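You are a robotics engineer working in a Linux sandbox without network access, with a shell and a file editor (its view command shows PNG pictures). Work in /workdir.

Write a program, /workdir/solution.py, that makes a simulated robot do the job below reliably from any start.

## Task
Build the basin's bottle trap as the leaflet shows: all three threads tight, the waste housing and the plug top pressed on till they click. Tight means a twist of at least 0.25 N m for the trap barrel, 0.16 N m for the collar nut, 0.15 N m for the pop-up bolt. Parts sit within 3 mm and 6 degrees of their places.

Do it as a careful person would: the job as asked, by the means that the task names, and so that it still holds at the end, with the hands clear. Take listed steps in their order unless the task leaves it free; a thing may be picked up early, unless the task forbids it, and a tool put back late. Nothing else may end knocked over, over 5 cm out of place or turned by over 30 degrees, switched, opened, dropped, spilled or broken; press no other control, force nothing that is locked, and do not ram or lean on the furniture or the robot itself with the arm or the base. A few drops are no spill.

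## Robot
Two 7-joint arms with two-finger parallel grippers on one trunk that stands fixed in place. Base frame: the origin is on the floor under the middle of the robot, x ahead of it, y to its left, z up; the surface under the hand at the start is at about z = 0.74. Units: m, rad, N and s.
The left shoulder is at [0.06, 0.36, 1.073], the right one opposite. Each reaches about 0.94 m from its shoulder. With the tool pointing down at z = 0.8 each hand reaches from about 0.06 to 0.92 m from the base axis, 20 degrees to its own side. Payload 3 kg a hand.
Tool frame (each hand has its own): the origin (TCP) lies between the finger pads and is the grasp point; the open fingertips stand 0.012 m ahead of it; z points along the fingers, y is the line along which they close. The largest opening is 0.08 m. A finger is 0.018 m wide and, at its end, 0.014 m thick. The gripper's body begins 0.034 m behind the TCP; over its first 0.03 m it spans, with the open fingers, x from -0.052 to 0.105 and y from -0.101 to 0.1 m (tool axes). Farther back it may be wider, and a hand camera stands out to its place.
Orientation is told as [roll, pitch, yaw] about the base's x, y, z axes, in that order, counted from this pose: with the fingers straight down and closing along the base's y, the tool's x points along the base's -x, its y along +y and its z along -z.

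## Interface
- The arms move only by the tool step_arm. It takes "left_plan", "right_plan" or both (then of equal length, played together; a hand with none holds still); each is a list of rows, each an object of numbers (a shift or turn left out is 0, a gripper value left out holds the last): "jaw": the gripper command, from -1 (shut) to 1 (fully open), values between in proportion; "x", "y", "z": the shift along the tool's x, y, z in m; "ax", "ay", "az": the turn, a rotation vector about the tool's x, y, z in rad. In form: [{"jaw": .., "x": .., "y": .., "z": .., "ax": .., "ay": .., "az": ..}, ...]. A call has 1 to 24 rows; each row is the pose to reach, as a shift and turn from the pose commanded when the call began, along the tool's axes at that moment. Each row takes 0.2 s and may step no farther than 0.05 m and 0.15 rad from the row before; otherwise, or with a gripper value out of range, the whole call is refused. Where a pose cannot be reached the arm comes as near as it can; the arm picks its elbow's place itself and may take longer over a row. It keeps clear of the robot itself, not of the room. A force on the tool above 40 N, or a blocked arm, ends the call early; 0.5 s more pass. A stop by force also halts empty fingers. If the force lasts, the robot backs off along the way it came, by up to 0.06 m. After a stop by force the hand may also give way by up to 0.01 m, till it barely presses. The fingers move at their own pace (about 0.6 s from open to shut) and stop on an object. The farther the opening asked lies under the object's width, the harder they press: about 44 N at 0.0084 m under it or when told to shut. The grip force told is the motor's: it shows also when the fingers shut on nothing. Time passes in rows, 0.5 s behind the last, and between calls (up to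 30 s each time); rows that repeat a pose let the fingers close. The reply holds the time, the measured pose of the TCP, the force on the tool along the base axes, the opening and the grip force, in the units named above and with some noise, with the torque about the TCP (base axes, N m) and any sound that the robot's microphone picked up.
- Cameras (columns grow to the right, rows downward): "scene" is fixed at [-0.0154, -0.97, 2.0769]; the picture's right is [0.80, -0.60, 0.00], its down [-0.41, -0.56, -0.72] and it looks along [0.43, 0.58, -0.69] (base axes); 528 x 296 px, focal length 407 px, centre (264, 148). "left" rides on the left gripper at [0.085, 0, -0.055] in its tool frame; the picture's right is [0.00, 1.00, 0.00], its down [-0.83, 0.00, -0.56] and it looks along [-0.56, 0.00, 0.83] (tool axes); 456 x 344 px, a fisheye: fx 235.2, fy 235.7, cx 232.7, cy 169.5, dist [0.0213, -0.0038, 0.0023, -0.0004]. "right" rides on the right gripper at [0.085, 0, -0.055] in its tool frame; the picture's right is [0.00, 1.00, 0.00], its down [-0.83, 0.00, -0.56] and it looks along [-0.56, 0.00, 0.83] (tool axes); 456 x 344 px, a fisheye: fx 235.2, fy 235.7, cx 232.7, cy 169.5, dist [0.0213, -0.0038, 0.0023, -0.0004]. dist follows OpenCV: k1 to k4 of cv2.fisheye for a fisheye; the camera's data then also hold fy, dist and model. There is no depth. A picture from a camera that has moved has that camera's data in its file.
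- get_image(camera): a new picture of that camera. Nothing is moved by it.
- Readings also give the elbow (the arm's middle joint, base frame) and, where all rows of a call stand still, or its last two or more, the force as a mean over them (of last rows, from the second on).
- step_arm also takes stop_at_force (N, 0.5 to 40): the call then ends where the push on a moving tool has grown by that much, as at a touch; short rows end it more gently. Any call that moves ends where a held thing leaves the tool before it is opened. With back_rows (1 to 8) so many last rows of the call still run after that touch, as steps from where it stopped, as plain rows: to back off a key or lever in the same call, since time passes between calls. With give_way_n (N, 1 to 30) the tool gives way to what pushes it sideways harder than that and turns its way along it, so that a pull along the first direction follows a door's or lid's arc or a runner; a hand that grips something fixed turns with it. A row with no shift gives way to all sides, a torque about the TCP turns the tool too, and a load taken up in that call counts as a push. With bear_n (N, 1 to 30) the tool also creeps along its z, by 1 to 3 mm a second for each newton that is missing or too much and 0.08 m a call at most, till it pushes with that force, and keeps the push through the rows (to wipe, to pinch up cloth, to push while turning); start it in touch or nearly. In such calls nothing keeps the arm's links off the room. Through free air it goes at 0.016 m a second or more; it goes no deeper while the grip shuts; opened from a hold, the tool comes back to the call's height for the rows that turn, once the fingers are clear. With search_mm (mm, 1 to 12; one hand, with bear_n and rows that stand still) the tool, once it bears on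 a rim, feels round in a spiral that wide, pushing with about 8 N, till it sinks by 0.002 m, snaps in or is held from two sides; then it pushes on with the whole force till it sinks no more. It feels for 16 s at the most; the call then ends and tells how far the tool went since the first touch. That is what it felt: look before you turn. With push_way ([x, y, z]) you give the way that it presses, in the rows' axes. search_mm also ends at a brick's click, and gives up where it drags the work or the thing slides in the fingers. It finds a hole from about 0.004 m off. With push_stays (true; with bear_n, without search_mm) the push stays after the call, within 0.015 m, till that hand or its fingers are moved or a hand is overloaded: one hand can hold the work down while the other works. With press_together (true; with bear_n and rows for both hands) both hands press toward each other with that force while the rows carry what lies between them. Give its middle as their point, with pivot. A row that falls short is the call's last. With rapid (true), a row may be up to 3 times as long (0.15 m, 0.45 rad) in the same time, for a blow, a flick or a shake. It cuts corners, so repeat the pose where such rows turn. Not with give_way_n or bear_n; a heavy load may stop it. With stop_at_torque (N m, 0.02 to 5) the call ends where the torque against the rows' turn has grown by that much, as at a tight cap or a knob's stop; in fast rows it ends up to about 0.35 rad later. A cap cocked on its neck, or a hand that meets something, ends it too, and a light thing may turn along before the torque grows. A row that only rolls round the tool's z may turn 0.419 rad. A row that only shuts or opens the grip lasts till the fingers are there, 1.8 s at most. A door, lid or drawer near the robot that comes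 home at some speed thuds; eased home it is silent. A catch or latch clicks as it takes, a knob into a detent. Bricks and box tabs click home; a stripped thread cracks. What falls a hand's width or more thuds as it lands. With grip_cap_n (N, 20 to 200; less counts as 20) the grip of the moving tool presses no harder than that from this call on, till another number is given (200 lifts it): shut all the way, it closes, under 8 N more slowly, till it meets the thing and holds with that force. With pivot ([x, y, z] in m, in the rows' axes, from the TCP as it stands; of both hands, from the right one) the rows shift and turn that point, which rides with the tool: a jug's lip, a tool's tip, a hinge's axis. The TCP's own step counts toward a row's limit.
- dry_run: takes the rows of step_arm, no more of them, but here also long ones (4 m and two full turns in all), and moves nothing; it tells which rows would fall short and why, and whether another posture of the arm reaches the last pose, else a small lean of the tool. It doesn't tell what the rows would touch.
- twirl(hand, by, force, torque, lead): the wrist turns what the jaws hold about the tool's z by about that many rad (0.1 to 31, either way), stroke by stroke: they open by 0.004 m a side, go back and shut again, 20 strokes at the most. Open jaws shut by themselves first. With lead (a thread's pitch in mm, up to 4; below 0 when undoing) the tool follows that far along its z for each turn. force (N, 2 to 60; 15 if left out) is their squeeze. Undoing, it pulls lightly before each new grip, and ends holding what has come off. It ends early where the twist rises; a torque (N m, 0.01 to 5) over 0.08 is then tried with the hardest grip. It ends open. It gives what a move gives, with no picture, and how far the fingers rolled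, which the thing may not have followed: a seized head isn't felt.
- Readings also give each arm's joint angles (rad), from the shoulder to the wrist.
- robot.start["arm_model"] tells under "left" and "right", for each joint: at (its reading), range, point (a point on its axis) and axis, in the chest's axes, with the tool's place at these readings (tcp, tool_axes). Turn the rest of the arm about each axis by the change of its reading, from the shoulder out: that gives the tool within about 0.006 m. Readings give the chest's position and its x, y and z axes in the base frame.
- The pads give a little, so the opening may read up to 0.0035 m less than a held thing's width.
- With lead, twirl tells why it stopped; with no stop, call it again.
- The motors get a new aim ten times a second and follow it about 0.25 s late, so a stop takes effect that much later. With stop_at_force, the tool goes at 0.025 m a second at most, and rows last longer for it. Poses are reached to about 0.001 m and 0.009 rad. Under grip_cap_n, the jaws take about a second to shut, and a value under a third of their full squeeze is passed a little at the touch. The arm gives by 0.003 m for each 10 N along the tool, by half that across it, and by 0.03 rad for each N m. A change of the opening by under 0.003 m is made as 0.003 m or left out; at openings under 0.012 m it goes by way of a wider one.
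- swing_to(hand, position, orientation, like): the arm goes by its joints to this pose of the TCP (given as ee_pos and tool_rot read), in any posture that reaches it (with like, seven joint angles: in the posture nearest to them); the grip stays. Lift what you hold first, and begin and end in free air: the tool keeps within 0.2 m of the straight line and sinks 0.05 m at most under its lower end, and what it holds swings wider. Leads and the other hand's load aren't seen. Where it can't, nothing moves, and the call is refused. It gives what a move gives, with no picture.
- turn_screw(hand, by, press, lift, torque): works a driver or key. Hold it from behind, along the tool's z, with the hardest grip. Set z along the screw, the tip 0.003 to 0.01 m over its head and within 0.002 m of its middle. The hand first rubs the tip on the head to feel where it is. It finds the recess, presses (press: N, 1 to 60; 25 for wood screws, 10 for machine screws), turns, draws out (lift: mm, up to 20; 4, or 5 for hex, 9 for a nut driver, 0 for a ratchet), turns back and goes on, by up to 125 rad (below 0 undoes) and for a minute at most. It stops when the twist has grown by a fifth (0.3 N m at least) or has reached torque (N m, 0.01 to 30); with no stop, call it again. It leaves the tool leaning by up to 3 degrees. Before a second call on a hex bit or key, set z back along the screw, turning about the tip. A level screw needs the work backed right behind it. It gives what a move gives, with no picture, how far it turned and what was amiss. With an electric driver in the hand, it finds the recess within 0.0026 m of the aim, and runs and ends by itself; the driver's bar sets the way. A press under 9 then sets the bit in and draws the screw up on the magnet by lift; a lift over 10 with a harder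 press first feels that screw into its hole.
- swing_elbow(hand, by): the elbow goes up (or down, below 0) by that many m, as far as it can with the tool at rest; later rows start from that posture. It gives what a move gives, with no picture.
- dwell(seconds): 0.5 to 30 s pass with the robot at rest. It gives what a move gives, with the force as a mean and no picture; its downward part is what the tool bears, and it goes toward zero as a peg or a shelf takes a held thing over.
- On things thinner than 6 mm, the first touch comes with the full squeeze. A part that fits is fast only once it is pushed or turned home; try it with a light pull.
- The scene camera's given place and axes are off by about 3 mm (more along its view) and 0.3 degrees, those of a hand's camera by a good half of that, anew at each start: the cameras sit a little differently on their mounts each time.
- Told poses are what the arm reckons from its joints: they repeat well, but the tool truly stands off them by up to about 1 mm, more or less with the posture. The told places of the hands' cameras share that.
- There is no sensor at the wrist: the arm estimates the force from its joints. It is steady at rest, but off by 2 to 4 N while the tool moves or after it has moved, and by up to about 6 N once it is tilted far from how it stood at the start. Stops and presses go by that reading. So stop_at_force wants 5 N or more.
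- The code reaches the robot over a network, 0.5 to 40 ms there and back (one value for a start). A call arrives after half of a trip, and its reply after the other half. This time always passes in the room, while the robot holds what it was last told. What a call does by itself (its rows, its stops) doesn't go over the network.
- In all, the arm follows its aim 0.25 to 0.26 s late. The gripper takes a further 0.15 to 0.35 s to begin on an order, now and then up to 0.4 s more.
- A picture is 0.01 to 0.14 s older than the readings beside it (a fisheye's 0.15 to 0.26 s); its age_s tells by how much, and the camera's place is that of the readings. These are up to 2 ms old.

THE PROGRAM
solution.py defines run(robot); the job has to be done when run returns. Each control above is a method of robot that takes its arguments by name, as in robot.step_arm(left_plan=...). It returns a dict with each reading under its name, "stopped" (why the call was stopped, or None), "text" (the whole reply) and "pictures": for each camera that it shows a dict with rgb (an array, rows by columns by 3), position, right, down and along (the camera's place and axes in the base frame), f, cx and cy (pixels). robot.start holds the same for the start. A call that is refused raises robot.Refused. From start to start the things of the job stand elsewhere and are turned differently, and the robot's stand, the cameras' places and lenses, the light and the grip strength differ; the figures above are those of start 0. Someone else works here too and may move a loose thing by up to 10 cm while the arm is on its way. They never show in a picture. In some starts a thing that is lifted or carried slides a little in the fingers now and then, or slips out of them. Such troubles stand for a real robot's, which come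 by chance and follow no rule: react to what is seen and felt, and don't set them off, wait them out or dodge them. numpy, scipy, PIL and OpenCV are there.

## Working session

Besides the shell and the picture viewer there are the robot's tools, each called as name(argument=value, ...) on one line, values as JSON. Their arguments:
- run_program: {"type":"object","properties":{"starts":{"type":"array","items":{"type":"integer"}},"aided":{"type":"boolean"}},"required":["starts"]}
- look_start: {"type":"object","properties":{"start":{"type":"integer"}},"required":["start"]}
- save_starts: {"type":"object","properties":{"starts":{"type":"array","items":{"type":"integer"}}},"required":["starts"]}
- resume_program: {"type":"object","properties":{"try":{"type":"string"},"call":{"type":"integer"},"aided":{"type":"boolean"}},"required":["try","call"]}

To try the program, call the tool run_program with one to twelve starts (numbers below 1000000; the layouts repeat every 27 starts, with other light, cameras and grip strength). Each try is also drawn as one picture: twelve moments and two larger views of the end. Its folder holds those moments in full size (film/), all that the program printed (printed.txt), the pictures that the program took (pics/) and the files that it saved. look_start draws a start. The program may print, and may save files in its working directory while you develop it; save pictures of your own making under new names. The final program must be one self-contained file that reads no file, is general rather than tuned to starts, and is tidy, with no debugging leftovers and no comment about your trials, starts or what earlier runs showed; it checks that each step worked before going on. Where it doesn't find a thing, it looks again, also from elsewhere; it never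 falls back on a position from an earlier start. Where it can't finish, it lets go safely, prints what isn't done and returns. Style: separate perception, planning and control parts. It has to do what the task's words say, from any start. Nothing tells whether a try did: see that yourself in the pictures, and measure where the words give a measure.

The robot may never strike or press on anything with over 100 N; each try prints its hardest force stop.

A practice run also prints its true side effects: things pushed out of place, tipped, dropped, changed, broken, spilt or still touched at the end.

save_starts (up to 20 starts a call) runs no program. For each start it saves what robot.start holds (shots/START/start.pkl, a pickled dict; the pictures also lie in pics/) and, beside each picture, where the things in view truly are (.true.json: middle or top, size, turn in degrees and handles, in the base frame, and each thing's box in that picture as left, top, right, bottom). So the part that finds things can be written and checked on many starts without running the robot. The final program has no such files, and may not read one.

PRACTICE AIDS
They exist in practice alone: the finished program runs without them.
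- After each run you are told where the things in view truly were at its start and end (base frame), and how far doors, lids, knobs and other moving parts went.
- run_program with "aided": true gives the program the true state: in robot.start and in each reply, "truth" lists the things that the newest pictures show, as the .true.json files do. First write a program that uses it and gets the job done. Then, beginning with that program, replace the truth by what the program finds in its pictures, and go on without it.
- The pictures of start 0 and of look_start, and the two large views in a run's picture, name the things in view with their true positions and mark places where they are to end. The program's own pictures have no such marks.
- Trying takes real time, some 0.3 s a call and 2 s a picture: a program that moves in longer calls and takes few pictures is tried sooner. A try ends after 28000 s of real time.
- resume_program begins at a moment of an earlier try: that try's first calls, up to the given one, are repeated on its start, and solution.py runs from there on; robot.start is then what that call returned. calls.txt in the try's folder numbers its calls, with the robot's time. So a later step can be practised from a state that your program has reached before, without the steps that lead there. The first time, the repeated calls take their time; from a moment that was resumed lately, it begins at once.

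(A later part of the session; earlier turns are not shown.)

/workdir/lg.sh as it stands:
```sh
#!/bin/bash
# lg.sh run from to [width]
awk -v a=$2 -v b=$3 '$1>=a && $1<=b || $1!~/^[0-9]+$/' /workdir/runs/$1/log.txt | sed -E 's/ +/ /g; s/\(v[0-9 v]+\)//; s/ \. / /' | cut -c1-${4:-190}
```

```bash
cd /workdir; ls runs | grep 040; for r in runs/040_start*; do echo == $r; grep -v '^$' $r/printed.txt | cut -c1-150 | head -20; done
```

```text
040_start10
040_start13
040_start15
040_start17
040_start2
040_start20
040_start22
040_start24
040_start25
040_start26
040_start4
040_start8
== runs/040_start10
[119] While fitting the barrel: the barrel is not where it was
[156] While fitting the barrel: the barrel is not where it was
[192] While fitting the barrel: the barrel is not where it was
[228] While fitting the barrel: the barrel is not where it was
[263] While fitting the barrel: the barrel is not where it was
[300] While fitting the barrel: the barrel is not where it was
[336] While fitting the barrel: the barrel is not where it was
[371] While fitting the barrel: the barrel is not where it was
[371] Stopping: gave up fitting the barrel
[376] Not done: barrel, tube, washer, nut, housing, gasket, flange, bolt, plug
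== runs/040_start13
[48] While moving the washer aside: no hand has room there
[335] The barrel is tight with a twist of 0.37 N m
[440] While fitting the washer: the washer does not sit right on the trap
[512] While fitting the washer: the washer does not sit right on the trap
[534] While fitting the washer: no hand has room there
[556] While fitting the washer: no hand has room there
[578] While fitting the washer: no hand has room there
[600] While fitting the washer: no hand has room there
[622] While fitting the washer: no hand has room there
[659] While fitting the washer: something is in the fingers' way
[659] Stopping: gave up fitting the washer
[666] Not done: washer, nut, housing, gasket, flange, bolt, plug
== runs/040_start15
[331] The barrel is tight with a twist of 0.36 N m
[421] While fitting the washer: the washer does not sit right on the trap
[458] While fitting the washer: the right hand has shut to 0.0086 m, not to 0.0048 m
[502] While fitting the washer: the washer does not sit right on the trap
[544] While fitting the washer: the hand has taken something other than the washer
[732] The nut is tight with a twist of 0.24 N m
[1159] The bolt is tight with a twist of 0.22 N m
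[1222] The trap is built
== runs/040_start17
[286] The barrel is tight with a twist of 0.44 N m
[395] While fitting the washer: the washer does not sit right on the trap
[654] The nut is tight with a twist of 0.39 N m
[1020] The bolt is tight with a twist of 0.22 N m
[1093] The trap is built
== runs/040_start2
[269] The barrel is tight with a twist of 0.40 N m
[355] While fitting the nut: the nut is not where it was
[511] The nut is tight with a twist of 0.27 N m
[807] The bolt is tight with a twist of 0.20 N m
[909] The trap is built
== runs/040_start20
[266] The barrel is tight with a twist of 0.34 N m
[484] The nut is tight with a twist of 0.24 N m
[505] While fitting the housing: stopped in row 6 (right hand): the held thing left the tool; the commanded pose is now the measured one
[797] The bolt is tight with a twist of 0.20 N m
[827] While fitting the plug: stopped in row 4 (right hand): the held thing left the tool; the commanded pose is now the measured one
[854] While fitting the plug: the right hand has shut to 0.0438 m, not to 0.0580 m
[884] While fitting the plug: the right hand has shut to 0.0282 m, not to 0.0240 m
[913] While fitting the plug: the right hand has shut to 0.0285 m, not to 0.0240 m
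[941] While fitting the plug: the right hand has shut to 0.0285 m, not to 0.0240 m
[969] While fitting the plug: the right hand has shut to 0.0272 m, not to 0.0240 m
[1002] While fitting the plug: stopped in row 14 (right hand): the held thing left the tool; the commanded pose is now the measured one
[1024] While fitting the plug: the plug rests otherwise than was thought
[1024] Stopping: gave up fitting the plug
[1029] Not done: plug
== runs/040_start22
[333] The barrel is tight with a twist of 0.56 N m
[554] The nut is tight with a twist of 0.23 N m
[845] The bolt is tight with a twist of 0.23 N m
[880] While fitting the plug: stopped in row 8 (right hand): the held thing left the tool; the commanded pose is now the measured one
[927] While fitting the plug: the right arm fell short of its aim
[952] While fitting the plug: the right arm fell short of its aim
[967] While fitting the plug: no hand has room there
[995] While fitting the plug: the right hand has shut to 0.0272 m, not to 0.0240 m
[1013] While fitting the plug: no hand has room there
[1040] While fitting the plug: the right hand has shut to 0.0284 m, not to 0.0240 m
[1071] While fitting the plug: the right hand has shut to 0.0284 m, not to 0.0240 m
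[1071] Stopping: gave up fitting the plug
[1078] Not done: plug
== runs/040_start24
[140] While fitting the barrel: the barrel is not where it was
[174] While fitting the barrel: the barrel is not where it was
[209] While fitting the barrel: the barrel is not where it was
[246] While fitting the barrel: the barrel is not where it was
[407] The barrel is tight with a twist of 0.43 N m
[622] The nut is tight with a twist of 0.23 N m
[976] The bolt is tight with a twist of 0.22 N m
[1084] The trap is built
== runs/040_start25
[255] The barrel is tight with a twist of 0.35 N m
[368] While fitting the washer: the washer does not sit right on the trap
[418] While fitting the washer: the left arm fell short of its aim
[603] The nut is tight with a twist of 0.25 N m
[891] The bolt is tight with a twist of 0.20 N m
[956] The trap is built
== runs/040_start26
[126] While fitting the sieve: stopped in row 5 (left hand): the held thing left the tool; the commanded pose is now the measured one
[329] The barrel is tight with a twist of 0.45 N m
[390] While fitting the washer: the washer rests otherwise than was thought
[408] While fitting the washer: the washer rests otherwise than was thought
[427] While fitting the washer: the washer rests otherwise than was thought
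[445] While fitting the washer: the washer rests otherwise than was thought
[630] The nut is tight with a twist of 0.39 N m
[903] The bolt is tight with a twist of 0.22 N m
[974] The trap is built
== runs/040_start4
[265] The barrel is tight with a twist of 0.38 N m
[353] While fitting the washer: the washer does not sit right on the trap
[527] The nut is tight with a twist of 0.30 N m
[703] While fitting the bolt: the bolt is not to be seen
[757] While fitting the bolt: the bolt is not to be seen
[811] While fitting the bolt: the bolt is not to be seen
[865] While fitting the bolt: the bolt is not to be seen
[918] While fitting the bolt: the bolt is not to be seen
[972] While fitting the bolt: the bolt is not to be seen
[1026] While fitting the bolt: the bolt is not to be seen
[1080] While fitting the bolt: the bolt is not to be seen
[1080] Stopping: gave up fitting the bolt
[1084] Not done: bolt, plug
== runs/040_start8
[56] While moving the housing aside: the housing is not where it was
[332] The barrel is tight with a twist of 0.36 N m
[598] The nut is tight with a twist of 0.23 N m
[677] While fitting the gasket: stopped in row 6 (right hand): the held thing left the tool; the commanded pose is now the measured one
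[980] The bolt is tight with a twist of 0.23 N m
[1057] The trap is built
```

```bash
cd /workdir; sed -n 175,600p src/40_planning.py
```

```text
        shift = side * offset * grasp.tool.R[:, 1] - deeper * Z
        grasps.append(grasp._replace(tool=grasp.tool.shifted(shift), cost=7 * abs(pitch)))
    return grasps


def placing_grasps(name):
    """The grasps with which a part may be put on upright."""
    if name in RINGS:
        return upright_grasps(name, (0, -5, 5, -10, 10, -15, 15, -21, 21))
    grasps = upright_grasps(name, (0, -8, 8, -16, 16, -26, 26, 38))
    if name not in ("flange", "plug"):
        grasps += upright_grasps(name, (52, 65, 78, 90), (0, 0.0035, 0.0065))
    return grasps


def shifting_grasps(name, pose):
    """Other grasps for a part that rests in this pose; they only serve to take it to where there is room."""
    shape, grasps = SHAPES[name], []
    if is_upside_down(name, pose):
        return inverted_grasps(name)
    if pose.tilt < 0.7:
        grasps = upright_grasps(name, (-22, 22, -32, 32, -42, 42, -52, 52))
        higher = {"housing": 0.01, "tube": 0.01, "nut": 0.004}.get(name)
        return grasps + [g._replace(tool=g.tool.shifted(higher * Z), cost=g.cost + 0.5) for g in grasps if higher]
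    if name == "barrel":
        for spin, pitch in product((np.pi / 2, -np.pi / 2), np.radians([90, 75, 105, -90, -75, -105])):
            grasps.append(grasp_at(0.005 * Z, spin, pitch, 0.058, 0.005, cost=3.0))
        for spin, pitch in product(SPINS, np.radians([90, 70, -90, -70])):
            grasp = grasp_at(0.052 * Z, spin, pitch, 0.033, 0.005, cost=2.5)
            grasps.append(grasp._replace(tool=shape.lathes[1].frame @ grasp.tool))
        return grasps + upright_grasps(name, (65, 90, -65, -90), (0, 0.0035))
    if name == "bolt":
        across = Pose(shape.middle, axes_from(-X, Z) @ turn(np.pi * X))
        for spin, pitch in product((np.pi / 2, -np.pi / 2), np.radians([0, -15, 15, -30, 30, -45, 45])):
            lowest = -0.009 + PAD_HALF * (abs(np.cos(pitch)) + abs(np.sin(pitch)))
            grasp = grasp_at(lowest * Z, spin, pitch, shape.height, 0.005, cost=2.0)
            grasps.append(grasp._replace(tool=across @ grasp.tool))
    places = [(shape.height * share, 2 * shape.radius, 0.0) for share in (0.35, 0.5, 0.65)]
    if name == "bolt":
        places += [(0.013, 0.022, 1.5), (0.047, 0.022, 1.5), (0.0, 0.008, 3.0), (0.06, 0.008, 3.0)]
        places += [(-0.0025, 0.008, 4.0), (0.0625, 0.008, 4.0)]
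    spins = np.radians([roll + side for roll in (0, 12, -12, 24, -24) for side in (0, 180)])
    pitches = np.radians([side * pitch for pitch in (90, 77, 103, 64, 116, 51, 129) for side in (-1, 1)])
    for (height, width, cost), spin, pitch, short in product(places, spins, pitches, (0, 0.004, 0.0075)):
        grasps.append(grasp_at(height * Z, spin, pitch, width, 0.0045 - short / 5, short, cost + 200 * short))
    return grasps


def inverted_grasps(name):
    """Grasps from above for a part that rests upside down."""
    (width, lowest), grasps = HOLDS_UPSIDE_DOWN[name], []
    for spin, pitch in product(SPINS, np.radians([0, -10, 10, -22, 22])):
        height = lowest + PAD_HALF * (np.cos(pitch) + abs(np.sin(pitch)))
        grasp = grasp_at(height * Z, spin, pitch, width, 0.006, cost=5 * abs(pitch))
        grasps.append(grasp._replace(tool=end_for_end(name, Pose()) @ grasp.tool))
    return grasps


def counter_grasps(name):
    """Grasps from the side, with the camera up, by which the other hand holds a part against a twist."""
    if name == "barrel":
        return [grasp_at(OUTLET_HEIGHT * Z + 0.055 * X, np.pi, pitch, 0.032, 0.008) for pitch in np.radians([80, 86])]
    height, pitch = (0.022, 83) if name == "base" else (0.026, 93)
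    return [grasp_at(height * Z, 0.0, np.radians(pitch), 0.056, 0.009, 0.003)]


def longest_run(flags):
    """The indices of the longest run of true flags round a circle."""
    n, best = len(flags), []
    for first in range(n):
        length = next((k for k in range(n) if not flags[(first + k) % n]), n)
        if length > len(best):
            best = [(first + k) % n for k in range(length)]
    return best


class Planner:
    """Chooses hand poses that an arm reaches and that keep clear of the things in the world."""

    def __init__(self, start):
        chest = Pose(start["chest position"], np.array(start["chest axes"], float).T)
        self.arms = {hand: Kinematics(start["arm_model"][hand], chest) for hand in HANDS}
        self.shunned = []

    def setbacks(self, hand, way):
        """How often the hand has had a setback at or near a pose of this way."""
        return sum(any((np.array(tool.gap(pose)) < (0.02, 0.3)).all() for pose in way)
                   for each, tool in self.shunned if each == hand)

    @staticmethod
    def room(world, points, radii, near=(), other_hand=None):
        """For rows of balls: their least distance from the floor and the things named near, and from all else."""
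        tight = (points[..., 2] - radii - world.floor(points, 0.001)).min(axis=1)
        wide = np.full(len(points), 0.05)
        low, high = points.min(axis=(0, 1)), points.max(axis=(0, 1))
        for name, pose in world.things.items():
            shape, middle = SHAPES[name], world.middle(name)
            if np.linalg.norm(middle - np.clip(middle, low, high)) < shape.bound + 0.09:
                ray = points - middle
                rows, cols = np.nonzero(np.einsum("...i,...i", ray, ray) < (shape.bound + 0.025 + radii) ** 2)
                distance = shape.distance(pose.local(points[rows, cols])) - radii[cols]
                np.minimum.at(tight if name in near else wide, rows, distance + 0.0008 * (name in near))
        if other_hand:
            wide = np.minimum(wide, (hand_distance(points, *other_hand) - radii).min(axis=1) - 0.002)
        return tight, wide

    @staticmethod
    def easel_depth(world, points, radii):
        """How far rows of balls reach into the space behind the board in which the leaflet's easel may stand."""
        if world.board is None:
            return np.zeros(len(points))
        x, y, z = np.moveaxis(world.board.local(points), 2, 0)
        depth = np.minimum.reduce([x - 0.14 - 0.3 * z, y + 0.35, 0.14 - y, 0.275 - z]) + radii
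        return np.maximum(depth.max(axis=1), 0)

    def hand_room(self, world, tools, opening, near=(), other_hand=None, load=None):
        """The room round a hand at each pose, as in room, and its depth in the easel's space."""
        centres, radii = hand_probes(opening, load)
        results = []
        for first in range(0, len(tools), 100):
            points = np.array([tool(centres) for tool in tools[first:first + 100]])
            results.append((*self.room(world, points, radii, near, other_hand), self.easel_depth(world, points, radii)))
        return [np.concatenate(column) for column in zip(*results)]

    def arm_costs(self, world, hand, tools):
        """The strain on an arm at each tool pose; infinite where it doesn't reach or its forearm has no room."""
        strain, places, _ = self.arms[hand].solve(tools)
        shares = np.linspace(0, 0.5, 6)[:, None]
        forearm = places[:, 4, None] * (1 - shares) + places[:, 3, None] * shares
        points = np.concatenate([forearm, (places[:, 4, None] + places[:, 6, None]) / 2], axis=1)
        radii = np.full(points.shape[1], 0.068)
        room = np.minimum(*self.room(world, points, radii))
        return np.where(room < 0, np.inf, strain + 100 * self.easel_depth(world, points, radii))

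    def costs(self, world, hand, ways, opening, near=(), other_hand=None, slack=0.0):
        """The cost of each way, a list of tool poses of which the first and the last have to be in reach."""
        cost, alive = np.zeros(len(ways)), np.arange(len(ways))
        shoulder = self.arms[hand].shoulder
        cost[[np.linalg.norm(way[0].backed(WRIST).t - shoulder) > ARM_LENGTH for way in ways]] = np.inf
        for k in range(len(ways[0]) if ways else 0):
            alive = np.flatnonzero(np.isfinite(cost))
            if len(alive):
                tight, wide, easel = self.hand_room(world, [ways[i][k] for i in alive], opening, near, other_hand)
                here = 3 * np.maximum(1 - wide / 0.014, 0) ** 2 + 80 * easel - 500 * np.minimum(tight, 0)
                here[(np.minimum(tight, wide) < -slack) | (easel > 0.075)] = np.inf
                cost[alive] = np.maximum(cost[alive], here)
        for k in {0, len(ways[0]) - 1} if ways else ():
            alive = np.flatnonzero(np.isfinite(cost))
            if len(alive):
                cost[alive] += self.arm_costs(world, hand, [ways[i][k] for i in alive]) / 2
        return cost + [4 * self.setbacks(hand, way) for way in ways]

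    def pick_costs(self, world, hand, name, grasps):
        """The cost of going in to each grasp and of lifting the part with it."""
        pose, cost = world.things[name], np.full(len(grasps), np.inf)
        tools = [pose @ grasp.tool for grasp in grasps]
        for opening in {grasp.opening for grasp in grasps}:
            chosen = [i for i, g in enumerate(grasps) if g.opening == opening and tools[i].axis[2] < -0.55]
            ways = [[tools[i], tools[i].shifted(0.03 * Z), tools[i].backed(0.02), tools[i].backed(HOVER)] for i in chosen]
            near = [name, *world.built] if name in world.built else [name]
            cost[chosen] = self.costs(world.changed(**{name: None}), hand, ways, opening, near)
            own = [i for i in chosen if np.isfinite(cost[i])]
            if own:
                alone = world.changed(**dict.fromkeys(set(world.things) - {name}))
                cost[own] += np.where(self.hand_room(alone, [tools[i] for i in own], opening, near)[0] < 0, np.inf, 0)
        return cost + [grasp.cost + 0.6 * between(tool.axis, -Z) for grasp, tool in zip(grasps, tools)]

    def put_costs(self, world, hand, name, grasp, targets, slack=0.0):
        """The cost of coming down to each of the part's target poses, letting go and drawing back."""
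        tools = [target @ grasp.tool for target in targets]
        rise = max(STEPS[name].entry + BOARD_Z - targets[0].t[2], 0) if world.is_at_trap(targets[0]) else 0
        ways = [[tool, tool.backed(0.025), tool.backed(HOVER), tool.shifted((rise + 0.04) * Z)] for tool in tools]
        return self.costs(world.changed(**{name: None}), hand, ways, release_opening(grasp), world.built, slack=slack)

    def carry(self, world, name, grasps, targets):
        """The cheapest way for one hand to take a part to one of the targets; None if there is none."""
        best = None
        for hand in HANDS if targets else ():
            picks, kinds = self.pick_costs(world, hand, name, grasps), {}
            for i in np.argsort(picks):
                if not np.isfinite(picks[i]) or len(kinds) >= 10 or (best and picks[i] > best.cost):
                    break
                grasp = grasps[i]
                kind = (round(grasp.tool.R[2, 0], 2), round(grasp.tool.R[2, 1], 2), round(grasp.tool.t[2], 3),
                        np.sign(np.round(grasp.tool.t @ grasp.tool.R[:, 1], 3)))
                if kind in kinds:
                    continue
                kinds[kind] = puts = self.put_costs(world, hand, name, grasp, targets)
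                if np.isfinite(puts.min()) and (best is None or picks[i] + puts.min() < best.cost):
                    best = Carry(picks[i] + puts.min(), hand, grasp, targets)
        return best

    def free_spots(self, world, name, count=4):
        """Places on the board with room round them, in easy reach and away from the trap; the best first."""
        local = lattice([0.015 * X, 0.015 * Y], (6, 21))
        spots = world.board(local)
        room = np.minimum.reduce([
            *(np.linalg.norm((spots[:, None] - pose(SHAPES[thing].skin[::9]))[..., :2], axis=2).min(axis=1)
              for thing, pose in world.others(name)),
            *(np.linalg.norm(np.maximum(np.abs(local[:, :2] - at) - RAILS_HALF, 0), axis=1) + 0.01 for at in RAILS),
            np.linalg.norm(local[:, :2] - DISC, axis=1) - 0.005, (BOARD_HALF - np.abs(local[:, :2])).min(axis=1) + 0.02])
        reach = np.min([np.linalg.norm((spots - arm.shoulder)[:, :2], axis=1) for arm in self.arms.values()], axis=0)
        merit = (np.minimum(room, SHAPES[name].bound + 0.03) - 0.5 * np.maximum(reach - 0.72, 0)
                 - np.maximum(0.14 - np.linalg.norm(local, axis=1), 0) - 0.03 * np.linalg.norm(local, axis=1))
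        if name in world.things:
            merit -= np.maximum(0.06 - np.linalg.norm((spots - world.middle(name))[:, :2], axis=1), 0)
        merit[room < SHAPES[name].radius + 0.012] = -np.inf
        chosen = []
        while len(chosen) < count and np.isfinite(merit.max()):
            chosen.append(spots[merit.argmax()])
            merit[np.linalg.norm(spots - chosen[-1], axis=1) < 0.07] = -np.inf
        return chosen

    def resting_targets(self, world, name, R):
        """Poses with the attitude R, spun about the vertical, in which a part rests on a free spot of the board."""
        shape, rest = SHAPES[name], world.changed(**{name: None})
        middle = R @ shape.middle
        foot = Pose([-middle[0], -middle[1], -(shape.skin @ R[2]).min()], R)
        targets = [foot.turned(spin * Z, 0 * Z).shifted(spot) for spot in self.free_spots(world, name) for spin in SPINS]
        if not targets:
            return []
        points = np.array([target(shape.skin[::3]) for target in targets])
        tight, wide = self.room(rest, points, np.zeros(points.shape[1]))
        on_board = (np.abs(world.board.local(points)[..., :2]) < BOARD_HALF).all(axis=(1, 2))
        return [target for target, ok in zip(targets, (tight > -0.001) & (wide > 0.012) & on_board) if ok]

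    def spots_for(self, world, hand, name, grasp, rested):
        """Targets for putting a held part down: as it rested if the hand can, else as it hangs, or a little higher."""
        attitudes = nearest_rest(name, rested), DOWN @ grasp.tool.R.T
        for lift, R in product((0.0, 0.004, 0.01, 0.02), attitudes):
            targets = [target.shifted(lift * Z) for target in self.resting_targets(world, name, R)]
            if targets and np.isfinite(self.put_costs(world, hand, name, grasp, targets, 0.003).min()):
                return targets
        return []

    def handover(self, world, giver, name, given):
        """Where to hold a part out, top foremost, and how the other hand takes it crosswise; None if it can't."""
        toward, best = unit(self.arms[other(giver)].shoulder - self.arms[giver].shoulder), (np.inf, None)
        grasps = [top_grasp(name, azimuth(given.tool.R[:, 1]) + spin, 0.0) for spin in (0, np.pi)]
        for x, z, spin in product((0.46, 0.54), (1.0, 1.08), SPINS):
            part = Pose([x, 0, z], axes_from(toward, Z) @ turn(spin * Z))
            beside = (part @ given.tool, given.opening)
            giving = self.costs(world, giver, [[beside[0]]], given.opening)[0]
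            for grasp in grasps if giving < best[0] else ():
                way = [part @ grasp.tool, (part @ grasp.tool).backed(SIDE_HOVER)]
                cost = giving + self.costs(world, other(giver), [way], grasp.opening, (), beside)[0]
                best = min(best, (cost, (part, grasp)), key=lambda choice: choice[0])
        return best[1]

    def to_trap(self, world, name):
        """The best way to take a part from where it rests straight onto the trap."""
        grasps = placing_grasps(name)
        height = stop_height(name, grasps[0].tool.inverse()) + OVERSHOOT * (name in RINGS)
        return self.carry(world, name, grasps, spun(world.place_for(name, height)))

    def to_free_spot(self, world, name):
        """The best way to take a part to where there is room: standing if it can, else as it rests now."""
        pose = world.things[name]
        carry = None
        if 0 in RESTS[name]:
            carry = self.carry(world, name, placing_grasps(name), self.resting_targets(world, name, np.eye(3)))
        return carry or self.carry(world, name, shifting_grasps(name, pose),
                                   self.resting_targets(world, name, nearest_rest(name, pose)))

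    def will_be_blocked(self, world, name):
        """Whether the trap, grown up to this part's step, will stand in the way of taking it."""
        later = world.before(name)
        if "barrel" in later.built:
            toward = azimuth(world.middle(name) - world.board.t)
            later.things["barrel"] = Pose(later.things["barrel"].t, turn(toward * Z))
        carry = self.to_trap(later, name)
        return carry is None or carry.cost > carry.grasp.cost + 3.0

    def sweep(self, world, hand, name, other_hand=None, hover=HOVER):
        """The widest sweep of a hand round an upright part that it holds from above; None if there is none."""
        foot, best = Pose(world.things[name].t), None
        spins = -np.linspace(0, 2 * np.pi, 48, endpoint=False)
        for pitch in np.radians([0, 4, -4, 8, -8, 13, -13]):
            grasps = [top_grasp(name, spin, pitch) for spin in spins]
            ways = [[(foot @ grasp.tool).shifted(height * Z) for height in (0, hover)] for grasp in grasps]
            costs = self.costs(world.changed(**{name: None}), hand, ways, grasps[0].opening, world.built, other_hand)
            run = longest_run(costs < 3.0)
            trim = max(len(run) - 34, 0)
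            run = run[trim // 2:len(run) - (trim + 1) // 2]
            angle = (len(run) - 1) * 2 * np.pi / len(spins)
            if angle > (best.angle if best else 0) + 0.5:
                best = Sweep(np.median(costs[run]) + 10 * abs(pitch) + 2 / angle, hand, grasps[run[0]].tool, angle)
            if angle > (0.9 if other_hand else 2.5):
                break
        return best

    def side_grasps(self, world, name):
        """The ways in which a hand can hold the trap from the side against a twist on this part; the best first."""
        held, found = THREADS[name].counter, []
        for hand, lift in product(HANDS, (0.05, 0.065, 0.085, 0.11) if held == "base" else (0.0,)):
            raised = world.with_trap(lambda pose: pose.shifted(lift * Z))
            part = upright(raised.things[held])
            grasps = counter_grasps(held)
            if held != "barrel":
                grasps = [grasp._replace(tool=spin @ grasp.tool) for grasp in grasps for spin in spun(Pose())]
            ways = [[(part @ grasp.tool).backed(back) for back in (0, 0.025, 0.05, SIDE_HOVER)] for grasp in grasps]
            inward = np.array([azimuth(way[0].axis) for way in ways]) * -np.sign(self.arms[hand].shoulder[1])
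            costs = self.costs(raised, hand, ways, grasps[0].opening, world.built) + 25 * lift
            if lift:
                costs += self.costs(world, hand, [way[-1:] for way in ways], grasps[0].opening, world.built) / 4
            costs += np.where(np.abs(inward - 1.15) < 0.75, 2 * (inward - 1.2) ** 2, np.inf)
            found += [Counter(cost, hand, grasp, lift, None) for cost, grasp in zip(costs, grasps) if np.isfinite(cost)]
        return sorted(found, key=lambda counter: counter.cost)

    def counter(self, world, name):
        """The best way to hold the trap with one hand and twist this part with the other; None if there is none."""
        best, tried = None, dict.fromkeys(HANDS, 0)
        for counter in self.side_grasps(world, name):
            tried[counter.hand] += 1
            if tried[counter.hand] <= 4 and (best is None or counter.cost < best.cost - 2.0):
                raised = world.with_trap(lambda pose: pose.shifted(counter.lift * Z))
                side = upright(raised.things[THREADS[name].counter]) @ counter.grasp.tool
                beside, hover = (side, counter.grasp.opening), max(HOVER - counter.lift, 0)
                sweep = self.sweep(raised, other(counter.hand), name, beside, hover)
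                if sweep and (best is None or counter.cost + sweep.cost < best.cost):
                    best = counter._replace(cost=counter.cost + sweep.cost, sweep=sweep)
        return best

    def outlet_turn(self, world, name):
        """How far, clockwise, the trap had best be turned for a hand to hold it; None if no turn will do."""
        angles = np.arange(0, 2 * np.pi, np.pi / 12 if name == "nut" else np.pi / 4)
        worlds = [world.with_trap(lambda pose: pose.turned(-angle * Z, pose.t)) for angle in angles]
        rough = np.array([min((side.cost for side in self.side_grasps(turned, name)), default=np.inf)
                          for turned in worlds])
        rough += 0.3 * np.minimum(np.maximum(np.roll(rough, 1), np.roll(rough, -1)), 5) + 1.5 * (angles > 0)
        best = (np.inf, None)
        for k in np.argsort(rough)[:5]:
            counter = self.counter(worlds[k], name) if np.isfinite(rough[k]) else None
            if counter and rough[k] + counter.sweep.cost < best[0]:
                best = (rough[k] + counter.sweep.cost, angles[k])
        return best[1]

    def press_poses(self, world, name, tried=()):
        """Poses for pressing on a part's top with the fingertips: (cost, hand, tool) for each."""
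        top, options = world.things[name](SHAPES[name].height * Z), []
        for hand, pitch in product(HANDS, np.radians([0, -7, 7, -14, 14])):
            tip = np.array([-PAD_HALF * np.sign(pitch), 0, 0.012])
            tools = [Pose(top - pointing(spin, pitch) @ tip, pointing(spin, pitch)) for spin in SPINS]
            ways = [[tool.shifted(0.003 * Z), tool.shifted(HOVER * Z)] for tool in tools]
            costs = self.costs(world.changed(**{name: None}), hand, ways, PRESS_OPENINGS[name], world.built)
            options += [(cost + 8 * abs(pitch) + 2 * sum(abs(tool.R[:, 1] @ t.R[:, 1]) for t in tried), hand, tool)
                        for cost, tool in zip(costs, tools) if np.isfinite(cost)]
        return options

    def viewpoints(self, world, point, distance, other_hand=None, pitches=(0, -18, 18, 34), bearings=(0.0,)):
        """Tool poses from which a hand's camera has a free view of a point: (cost, hand, tool) for each."""
        tools = []
        for spin, pitch, bearing in product(SPINS, np.radians(pitches), bearings):
            R = pointing(spin, pitch)
            sight = R @ turn(bearing * Y) @ CAMERA.axis
            eye = point - distance * sight
            line = point - np.outer(np.arange(0.04, distance, 0.01), sight)
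            hidden = any(SHAPES[name].hides(pose.local(line[:1]), pose.local(eye))[0]
                         for name, pose in world.things.items() if name in world.built)
            if not (hidden or other_hand and hand_distance(line, *other_hand).min() < 0.015):
                tools.append(Pose(eye - R @ CAMERA.t, R))
        found = []
        for hand in HANDS:
            costs = self.costs(world, hand, [[tool] for tool in tools], 0.08, (), other_hand, -0.005)
            found += [(cost + between(tool.axis, -Z), hand, tool) for cost, tool in zip(costs, tools) if np.isfinite(cost)]
        return found

    def routes(self, world, hand, start, goal, opening, load=None, near=(), other_hand=None):
        """Yields ways from one tool pose to another that keep clear of the world, the more direct ones first.

        Away from its ends, a way keeps the hand and its load higher than any loose part stands.
        """
        arm = self.arms[hand]
        ends = np.minimum(*self.hand_room(world, [start, goal], opening, near, other_hand, load)[:2])
        joints = arm.solve([start, goal])[2]
        roll = (joints[1, 6] - joints[0, 6]) * np.sign(arm.axes[6, 2])
        swing = azimuth(goal.t - arm.shoulder) - azimuth(start.t - arm.shoulder)
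        short = wrap(lean_and_spin(goal.R)[1] - lean_and_spin(start.R)[1])
        laps = sorted((0, -1, 1), key=lambda n: abs(short + 2 * np.pi * n - roll - swing))[:2]
        lying = [name for name in world.loose() if not world.is_at_trap(world.things[name])]
        tops = max([BOARD_Z + 0.025, *map(world.top, lying)]) + 0.008
        centres, radii = hand_probes(opening, load)
        for lap, corners in product(laps, detours(start, goal, arm.shoulder)):
            legs = [leg_between(a, b, lap * (k == len(corners) // 2 - 1)) for k, (a, b) in enumerate(pairwise(corners))]
            path = [pose for leg in legs for pose in leg]
            if not path:
                yield [[goal]]
                return
            away = np.array([[p.gap(end)[0] + 0.05 * p.gap(end)[1] for end in (start, goal)] for p in path])
            crossing = [p for leg in legs[2:-2] or legs for p in leg
                        if min(np.linalg.norm((p.t - end.t)[:2]) for end in (start, goal)) > 0.04]
            if any((p(centres)[:, 2] - radii).min() < tops for p in crossing):
                continue
            tight, wide, easel = self.hand_room(world, path, opening, near, other_hand, load)
            needed = np.minimum((ends - 0.002 + 0.15 * away).min(axis=1), 0.016)
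            if (np.minimum(tight, wide) >= needed).all() and (easel <= max(easel[0], easel[-1]) + 0.004).all():
                places = arm.solve(path[::3])[1][:, 4:]
                if np.minimum(*self.room(world, places, np.full(3, 0.06))).min() > 0:
                    yield [leg for leg in legs if leg]


def other(hand):
    return HANDS[1 - HANDS.index(hand)]


def upright(pose):
    return Pose(pose.t, axes_from(Z, pose.R[:, 0]))


def release_opening(grasp):
    return 0.0125 if grasp.width < 0.01 else min(grasp.width + 0.009, grasp.opening)


def stop_height(name, held):
    """The height over the board at which a part's foot stops as it is lowered; held is its pose in the hand."""
    corners = np.array([(x, 0, 0.012) for x in (-PAD_HALF, PAD_HALF)])
    return max(STEPS[name].rest, FINGER_STOPS.get(name, 0) - held.local(corners)[:, 2].min())
```

```bash
cd /workdir; ./lg.sh 040_start13 36 50 200 | grep -v 'travel\|_leave\|swing\|feel' | tail -30; echo ....; ./lg.sh 040_start13 440 560 170 | grep -v 'travel\|_leave\|look_at\|swing\|feel' | tail -50
```

```text
 48 56 search sieve  [0.5123, -0.5001] [0.9673, 0.4399] -> (0.657 <769.2 138.7 747.5 t0.5 x-0>) mid[0.7692, 0.139, 0.7765] TRUTH [0.769, 0.139, 0.777] t0 y150.0 
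 48 56 search washer  [0.5123, -0.5001] [0.9673, 0.4399] -> (0.7576 <813.9 -47.7 748.0 t1.1 x0>) mid[0.8139, -0.0477, 0.7514] TRUTH [0.815, -0.049, 0.751] t0 y123.0 
 48 56 search bolt  [0.5123, -0.5001] [0.9673, 0.4399] -> (0.6306 <753.3 -258.7 760.1 t90.6 x44>) mid[0.7318, -0.2797, 0.7598] TRUTH [0.734, -0.28, 0.759] t90 y123.0 
 48 56 search barrel  [0.5123, -0.5001] [0.9673, 0.4399] -> (0.5942 <624.5 -7.9 777.2 t93.0 x167>) mid[0.6171, 0.0306, 0.7692] TRUTH [0.618, 0.03, 0.77] t93 y167.0 cpu22
 48 56 search housing  [0.5123, -0.5001] [0.9673, 0.4399] -> (0.7054 <726.4 -140.8 748.6 t0.6 x0>) mid[0.7265, -0.1409, 0.7696] TRUTH [0.728, -0.142, 0.769] t0 y138.0 cpu3
 48 56 search nut  [0.5123, -0.5001] [0.9673, 0.4399] -> (0.7954 <632.1 -119.7 747.6 t0.8 x-0>) mid[0.6319, -0.1197, 0.7581] TRUTH [0.633, -0.121, 0.758] t0 y-132.0 cpu3
 48 56 search flange  [0.5123, -0.5001] [0.9673, 0.4399] -> (0.6901 <819.2 -272.0 748.4 t0.7 x-0>) mid[0.8192, -0.2721, 0.7579] TRUTH [0.821, -0.273, 0.757] t0 y-4.0 cpu3
 48 56 search tube  [0.5123, -0.5001] [0.9673, 0.4399] -> (0.7409 <760.9 252.9 747.4 t0.1 x-0>) mid[0.7609, 0.253, 0.7964] TRUTH [0.761, 0.253, 0.797] t0 y14.0 cpu3
 48 56 search plug  [0.5123, -0.5001] [0.9673, 0.4399] -> (0.7304 <810.6 -378.6 747.9 t0.2 x0>) mid[0.8105, -0.3785, 0.7584] TRUTH [0.812, -0.379, 0.758] t0 y116.0 cpu2
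 48 56 ===== base real285 cpu43
 48 56 to_trap washer -> None 
 48 56 move_aside washer
 48 56 inspect washer
 48 56 to_free_spot -> None 
 48 56 to_free_spot -> None 
 48 56 to_free_spot -> None 
 48 56 to_free_spot -> None 
 48 56 PRINT While moving the washer aside: no hand has room there
 48 56 recover
 48 56 relocate washer [0.8139, -0.0477, 0.7517]
 48 56 find washer [0.8139, -0.0477, 0.7517]
 48 56 look_at [0.8139, -0.0477, 0.778] 0.25
....
 462 707 to_trap washer -> Carry(3.1 left G<12.2 12.2 14.5 t180.0 x135>w0.0048) 
 471 720 take left washer G<12.2 12.2 14.5 t180.0 x135>w0.0048
 477 729 grip left 0.0048 20 -> None w0.0048 f21.8 
 479 731 fit_held washer <0.0 -17.2 14.5 t180.0 x135>  -> (0.4842 <0.2 -16.7 14.8 t179.3 x135>) d[0.0002, 0.0005, 0.0003] a0.012 mid[0.7391, -0.0291, 0.9345] TRUTH [0.739
 479 731 hold_as left <0.2 -16.7 14.8 t179.3 x135>
 479 731 put_on left washer [24]
 485 736 fit_held washer <0.2 -16.7 14.8 t179.3 x135>  -> (0.5002 <-0.0 -16.3 14.8 t178.7 x135>) d[-0.0002, 0.0005, -0.0001] a0.011 mid[0.7381, -0.0289, 0.9326] TRUTH [0.
 485 736 hold_as left <-0.0 -16.3 14.8 t178.7 x135>
 485 736 fit_slid washer <0.2 -16.7 14.8 t179.3 x135>  -> (0.6003 <-2.6 -16.6 16.8 t174.6 x135>) d[-0.0027, 0.0001, 0.0019] a0.082 mid[0.7405, -0.0286, 0.9305] TRUTH [0.7
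 490 748 fit_slid washer <0.2 -16.7 14.8 t179.3 x135>  -> (0.4471 <-2.6 -16.6 16.7 t174.6 x135>) d[-0.0027, 0.0001, 0.0019] a0.082 mid[0.7404, -0.0286, 0.9306] TRUTH [0.7
 490 748 fit_held washer <0.2 -16.7 14.8 t179.3 x135>  -> (0.431 <0.0 -16.2 14.7 t178.8 x135>) d[-0.0001, 0.0005, -0.0001] a0.010 mid[0.7381, -0.0289, 0.9326] TRUTH [0.73
 490 748 aim_at tube  ((washer <739.0 -28.9 930.5 t0.5 x14>) (washer <738.2 -28.9 929.2 t0.9 x60>)) -> True <740.1 -29.8 809.5 t0.5 x-0>TRUTH [0.739, -0.03, 0.859] t0 y11
 490 748 hook_over left <735.4 -14.3 920.2 t178.7 x-165> <739.3 -30.1 905.4 t0.0 x60>
 494 752 sink left <736.4 -18.2 924.6 t171.9 x-165> 0.01 0 -> 0.0003393 
 498 757 let_go left 0.0125
 506 771 fit_on_trap washer  -> (0.7272 <739.8 -28.7 900.8 t32.3 x3>) mid[0.7395, -0.0269, 0.9036] TRUTH [0.739, -0.027, 0.905] t33 y-129.0 
 512 779 fit_on_trap washer  -> (0.7089 <739.8 -28.8 901.0 t32.1 x1>) mid[0.7395, -0.027, 0.9039] TRUTH [0.739, -0.027, 0.905] t33 y-129.0 
 512 779 PRINT While fitting the washer: the washer does not sit right on the trap
 512 779 recover
 512 779 relocate washer [0.7395, -0.027, 0.9039]
 521 791 fit_on_trap washer  -> (0.5683 <740.1 -29.5 900.4 t33.1 x0>) mid[0.7396, -0.0278, 0.9032] TRUTH [0.739, -0.027, 0.905] t33 y-129.0 
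 521 791 ===== washer real1661 cpu129
 527 797 fit_on_trap washer  -> (0.6964 <739.7 -28.8 901.0 t32.6 x0>) mid[0.7394, -0.027, 0.9039] TRUTH [0.739, -0.027, 0.905] t33 y-129.0 
 534 812 fit_on_trap washer  -> (0.7103 <739.7 -28.8 901.0 t32.6 x2>) mid[0.7394, -0.027, 0.9038] TRUTH [0.739, -0.027, 0.905] t33 y-129.0 
 534 812 inspect washer
 534 812 to_trap washer -> None 
 534 812 move_aside washer
 534 812 inspect washer
 534 812 to_free_spot -> None 
 534 812 to_free_spot -> None 
 534 812 to_free_spot -> None 
 534 812 to_free_spot -> None 
 534 812 PRINT While fitting the washer: no hand has room there
 534 812 recover
 534 812 relocate washer [0.7394, -0.027, 0.9038]
 543 825 fit_on_trap washer  -> (0.6641 <739.9 -28.6 901.1 t31.9 x1>) mid[0.7396, -0.0269, 0.904] TRUTH [0.739, -0.027, 0.905] t33 y-129.0 
 543 825 ===== washer real1704 cpu135
 549 831 fit_on_trap washer  -> (0.6544 <739.6 -28.6 901.0 t32.1 x-0>) mid[0.7393, -0.0268, 0.9039] TRUTH [0.739, -0.027, 0.905] t33 y-129.0 
 556 846 fit_on_trap washer  -> (0.6907 <739.7 -28.8 901.1 t32.3 x2>) mid[0.7394, -0.027, 0.9039] TRUTH [0.739, -0.027, 0.905] t33 y-129.0 
 556 846 inspect washer
 556 846 to_trap washer -> None 
 556 846 move_aside washer
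 556 846 inspect washer
 556 846 to_free_spot -> None 
 556 846 to_free_spot -> None 
 556 846 to_free_spot -> None 
 556 846 to_free_spot -> None 
 556 846 PRINT While fitting the washer: no hand has room there
 556 846 recover
 556 846 relocate washer [0.7394, -0.027, 0.9039]
```

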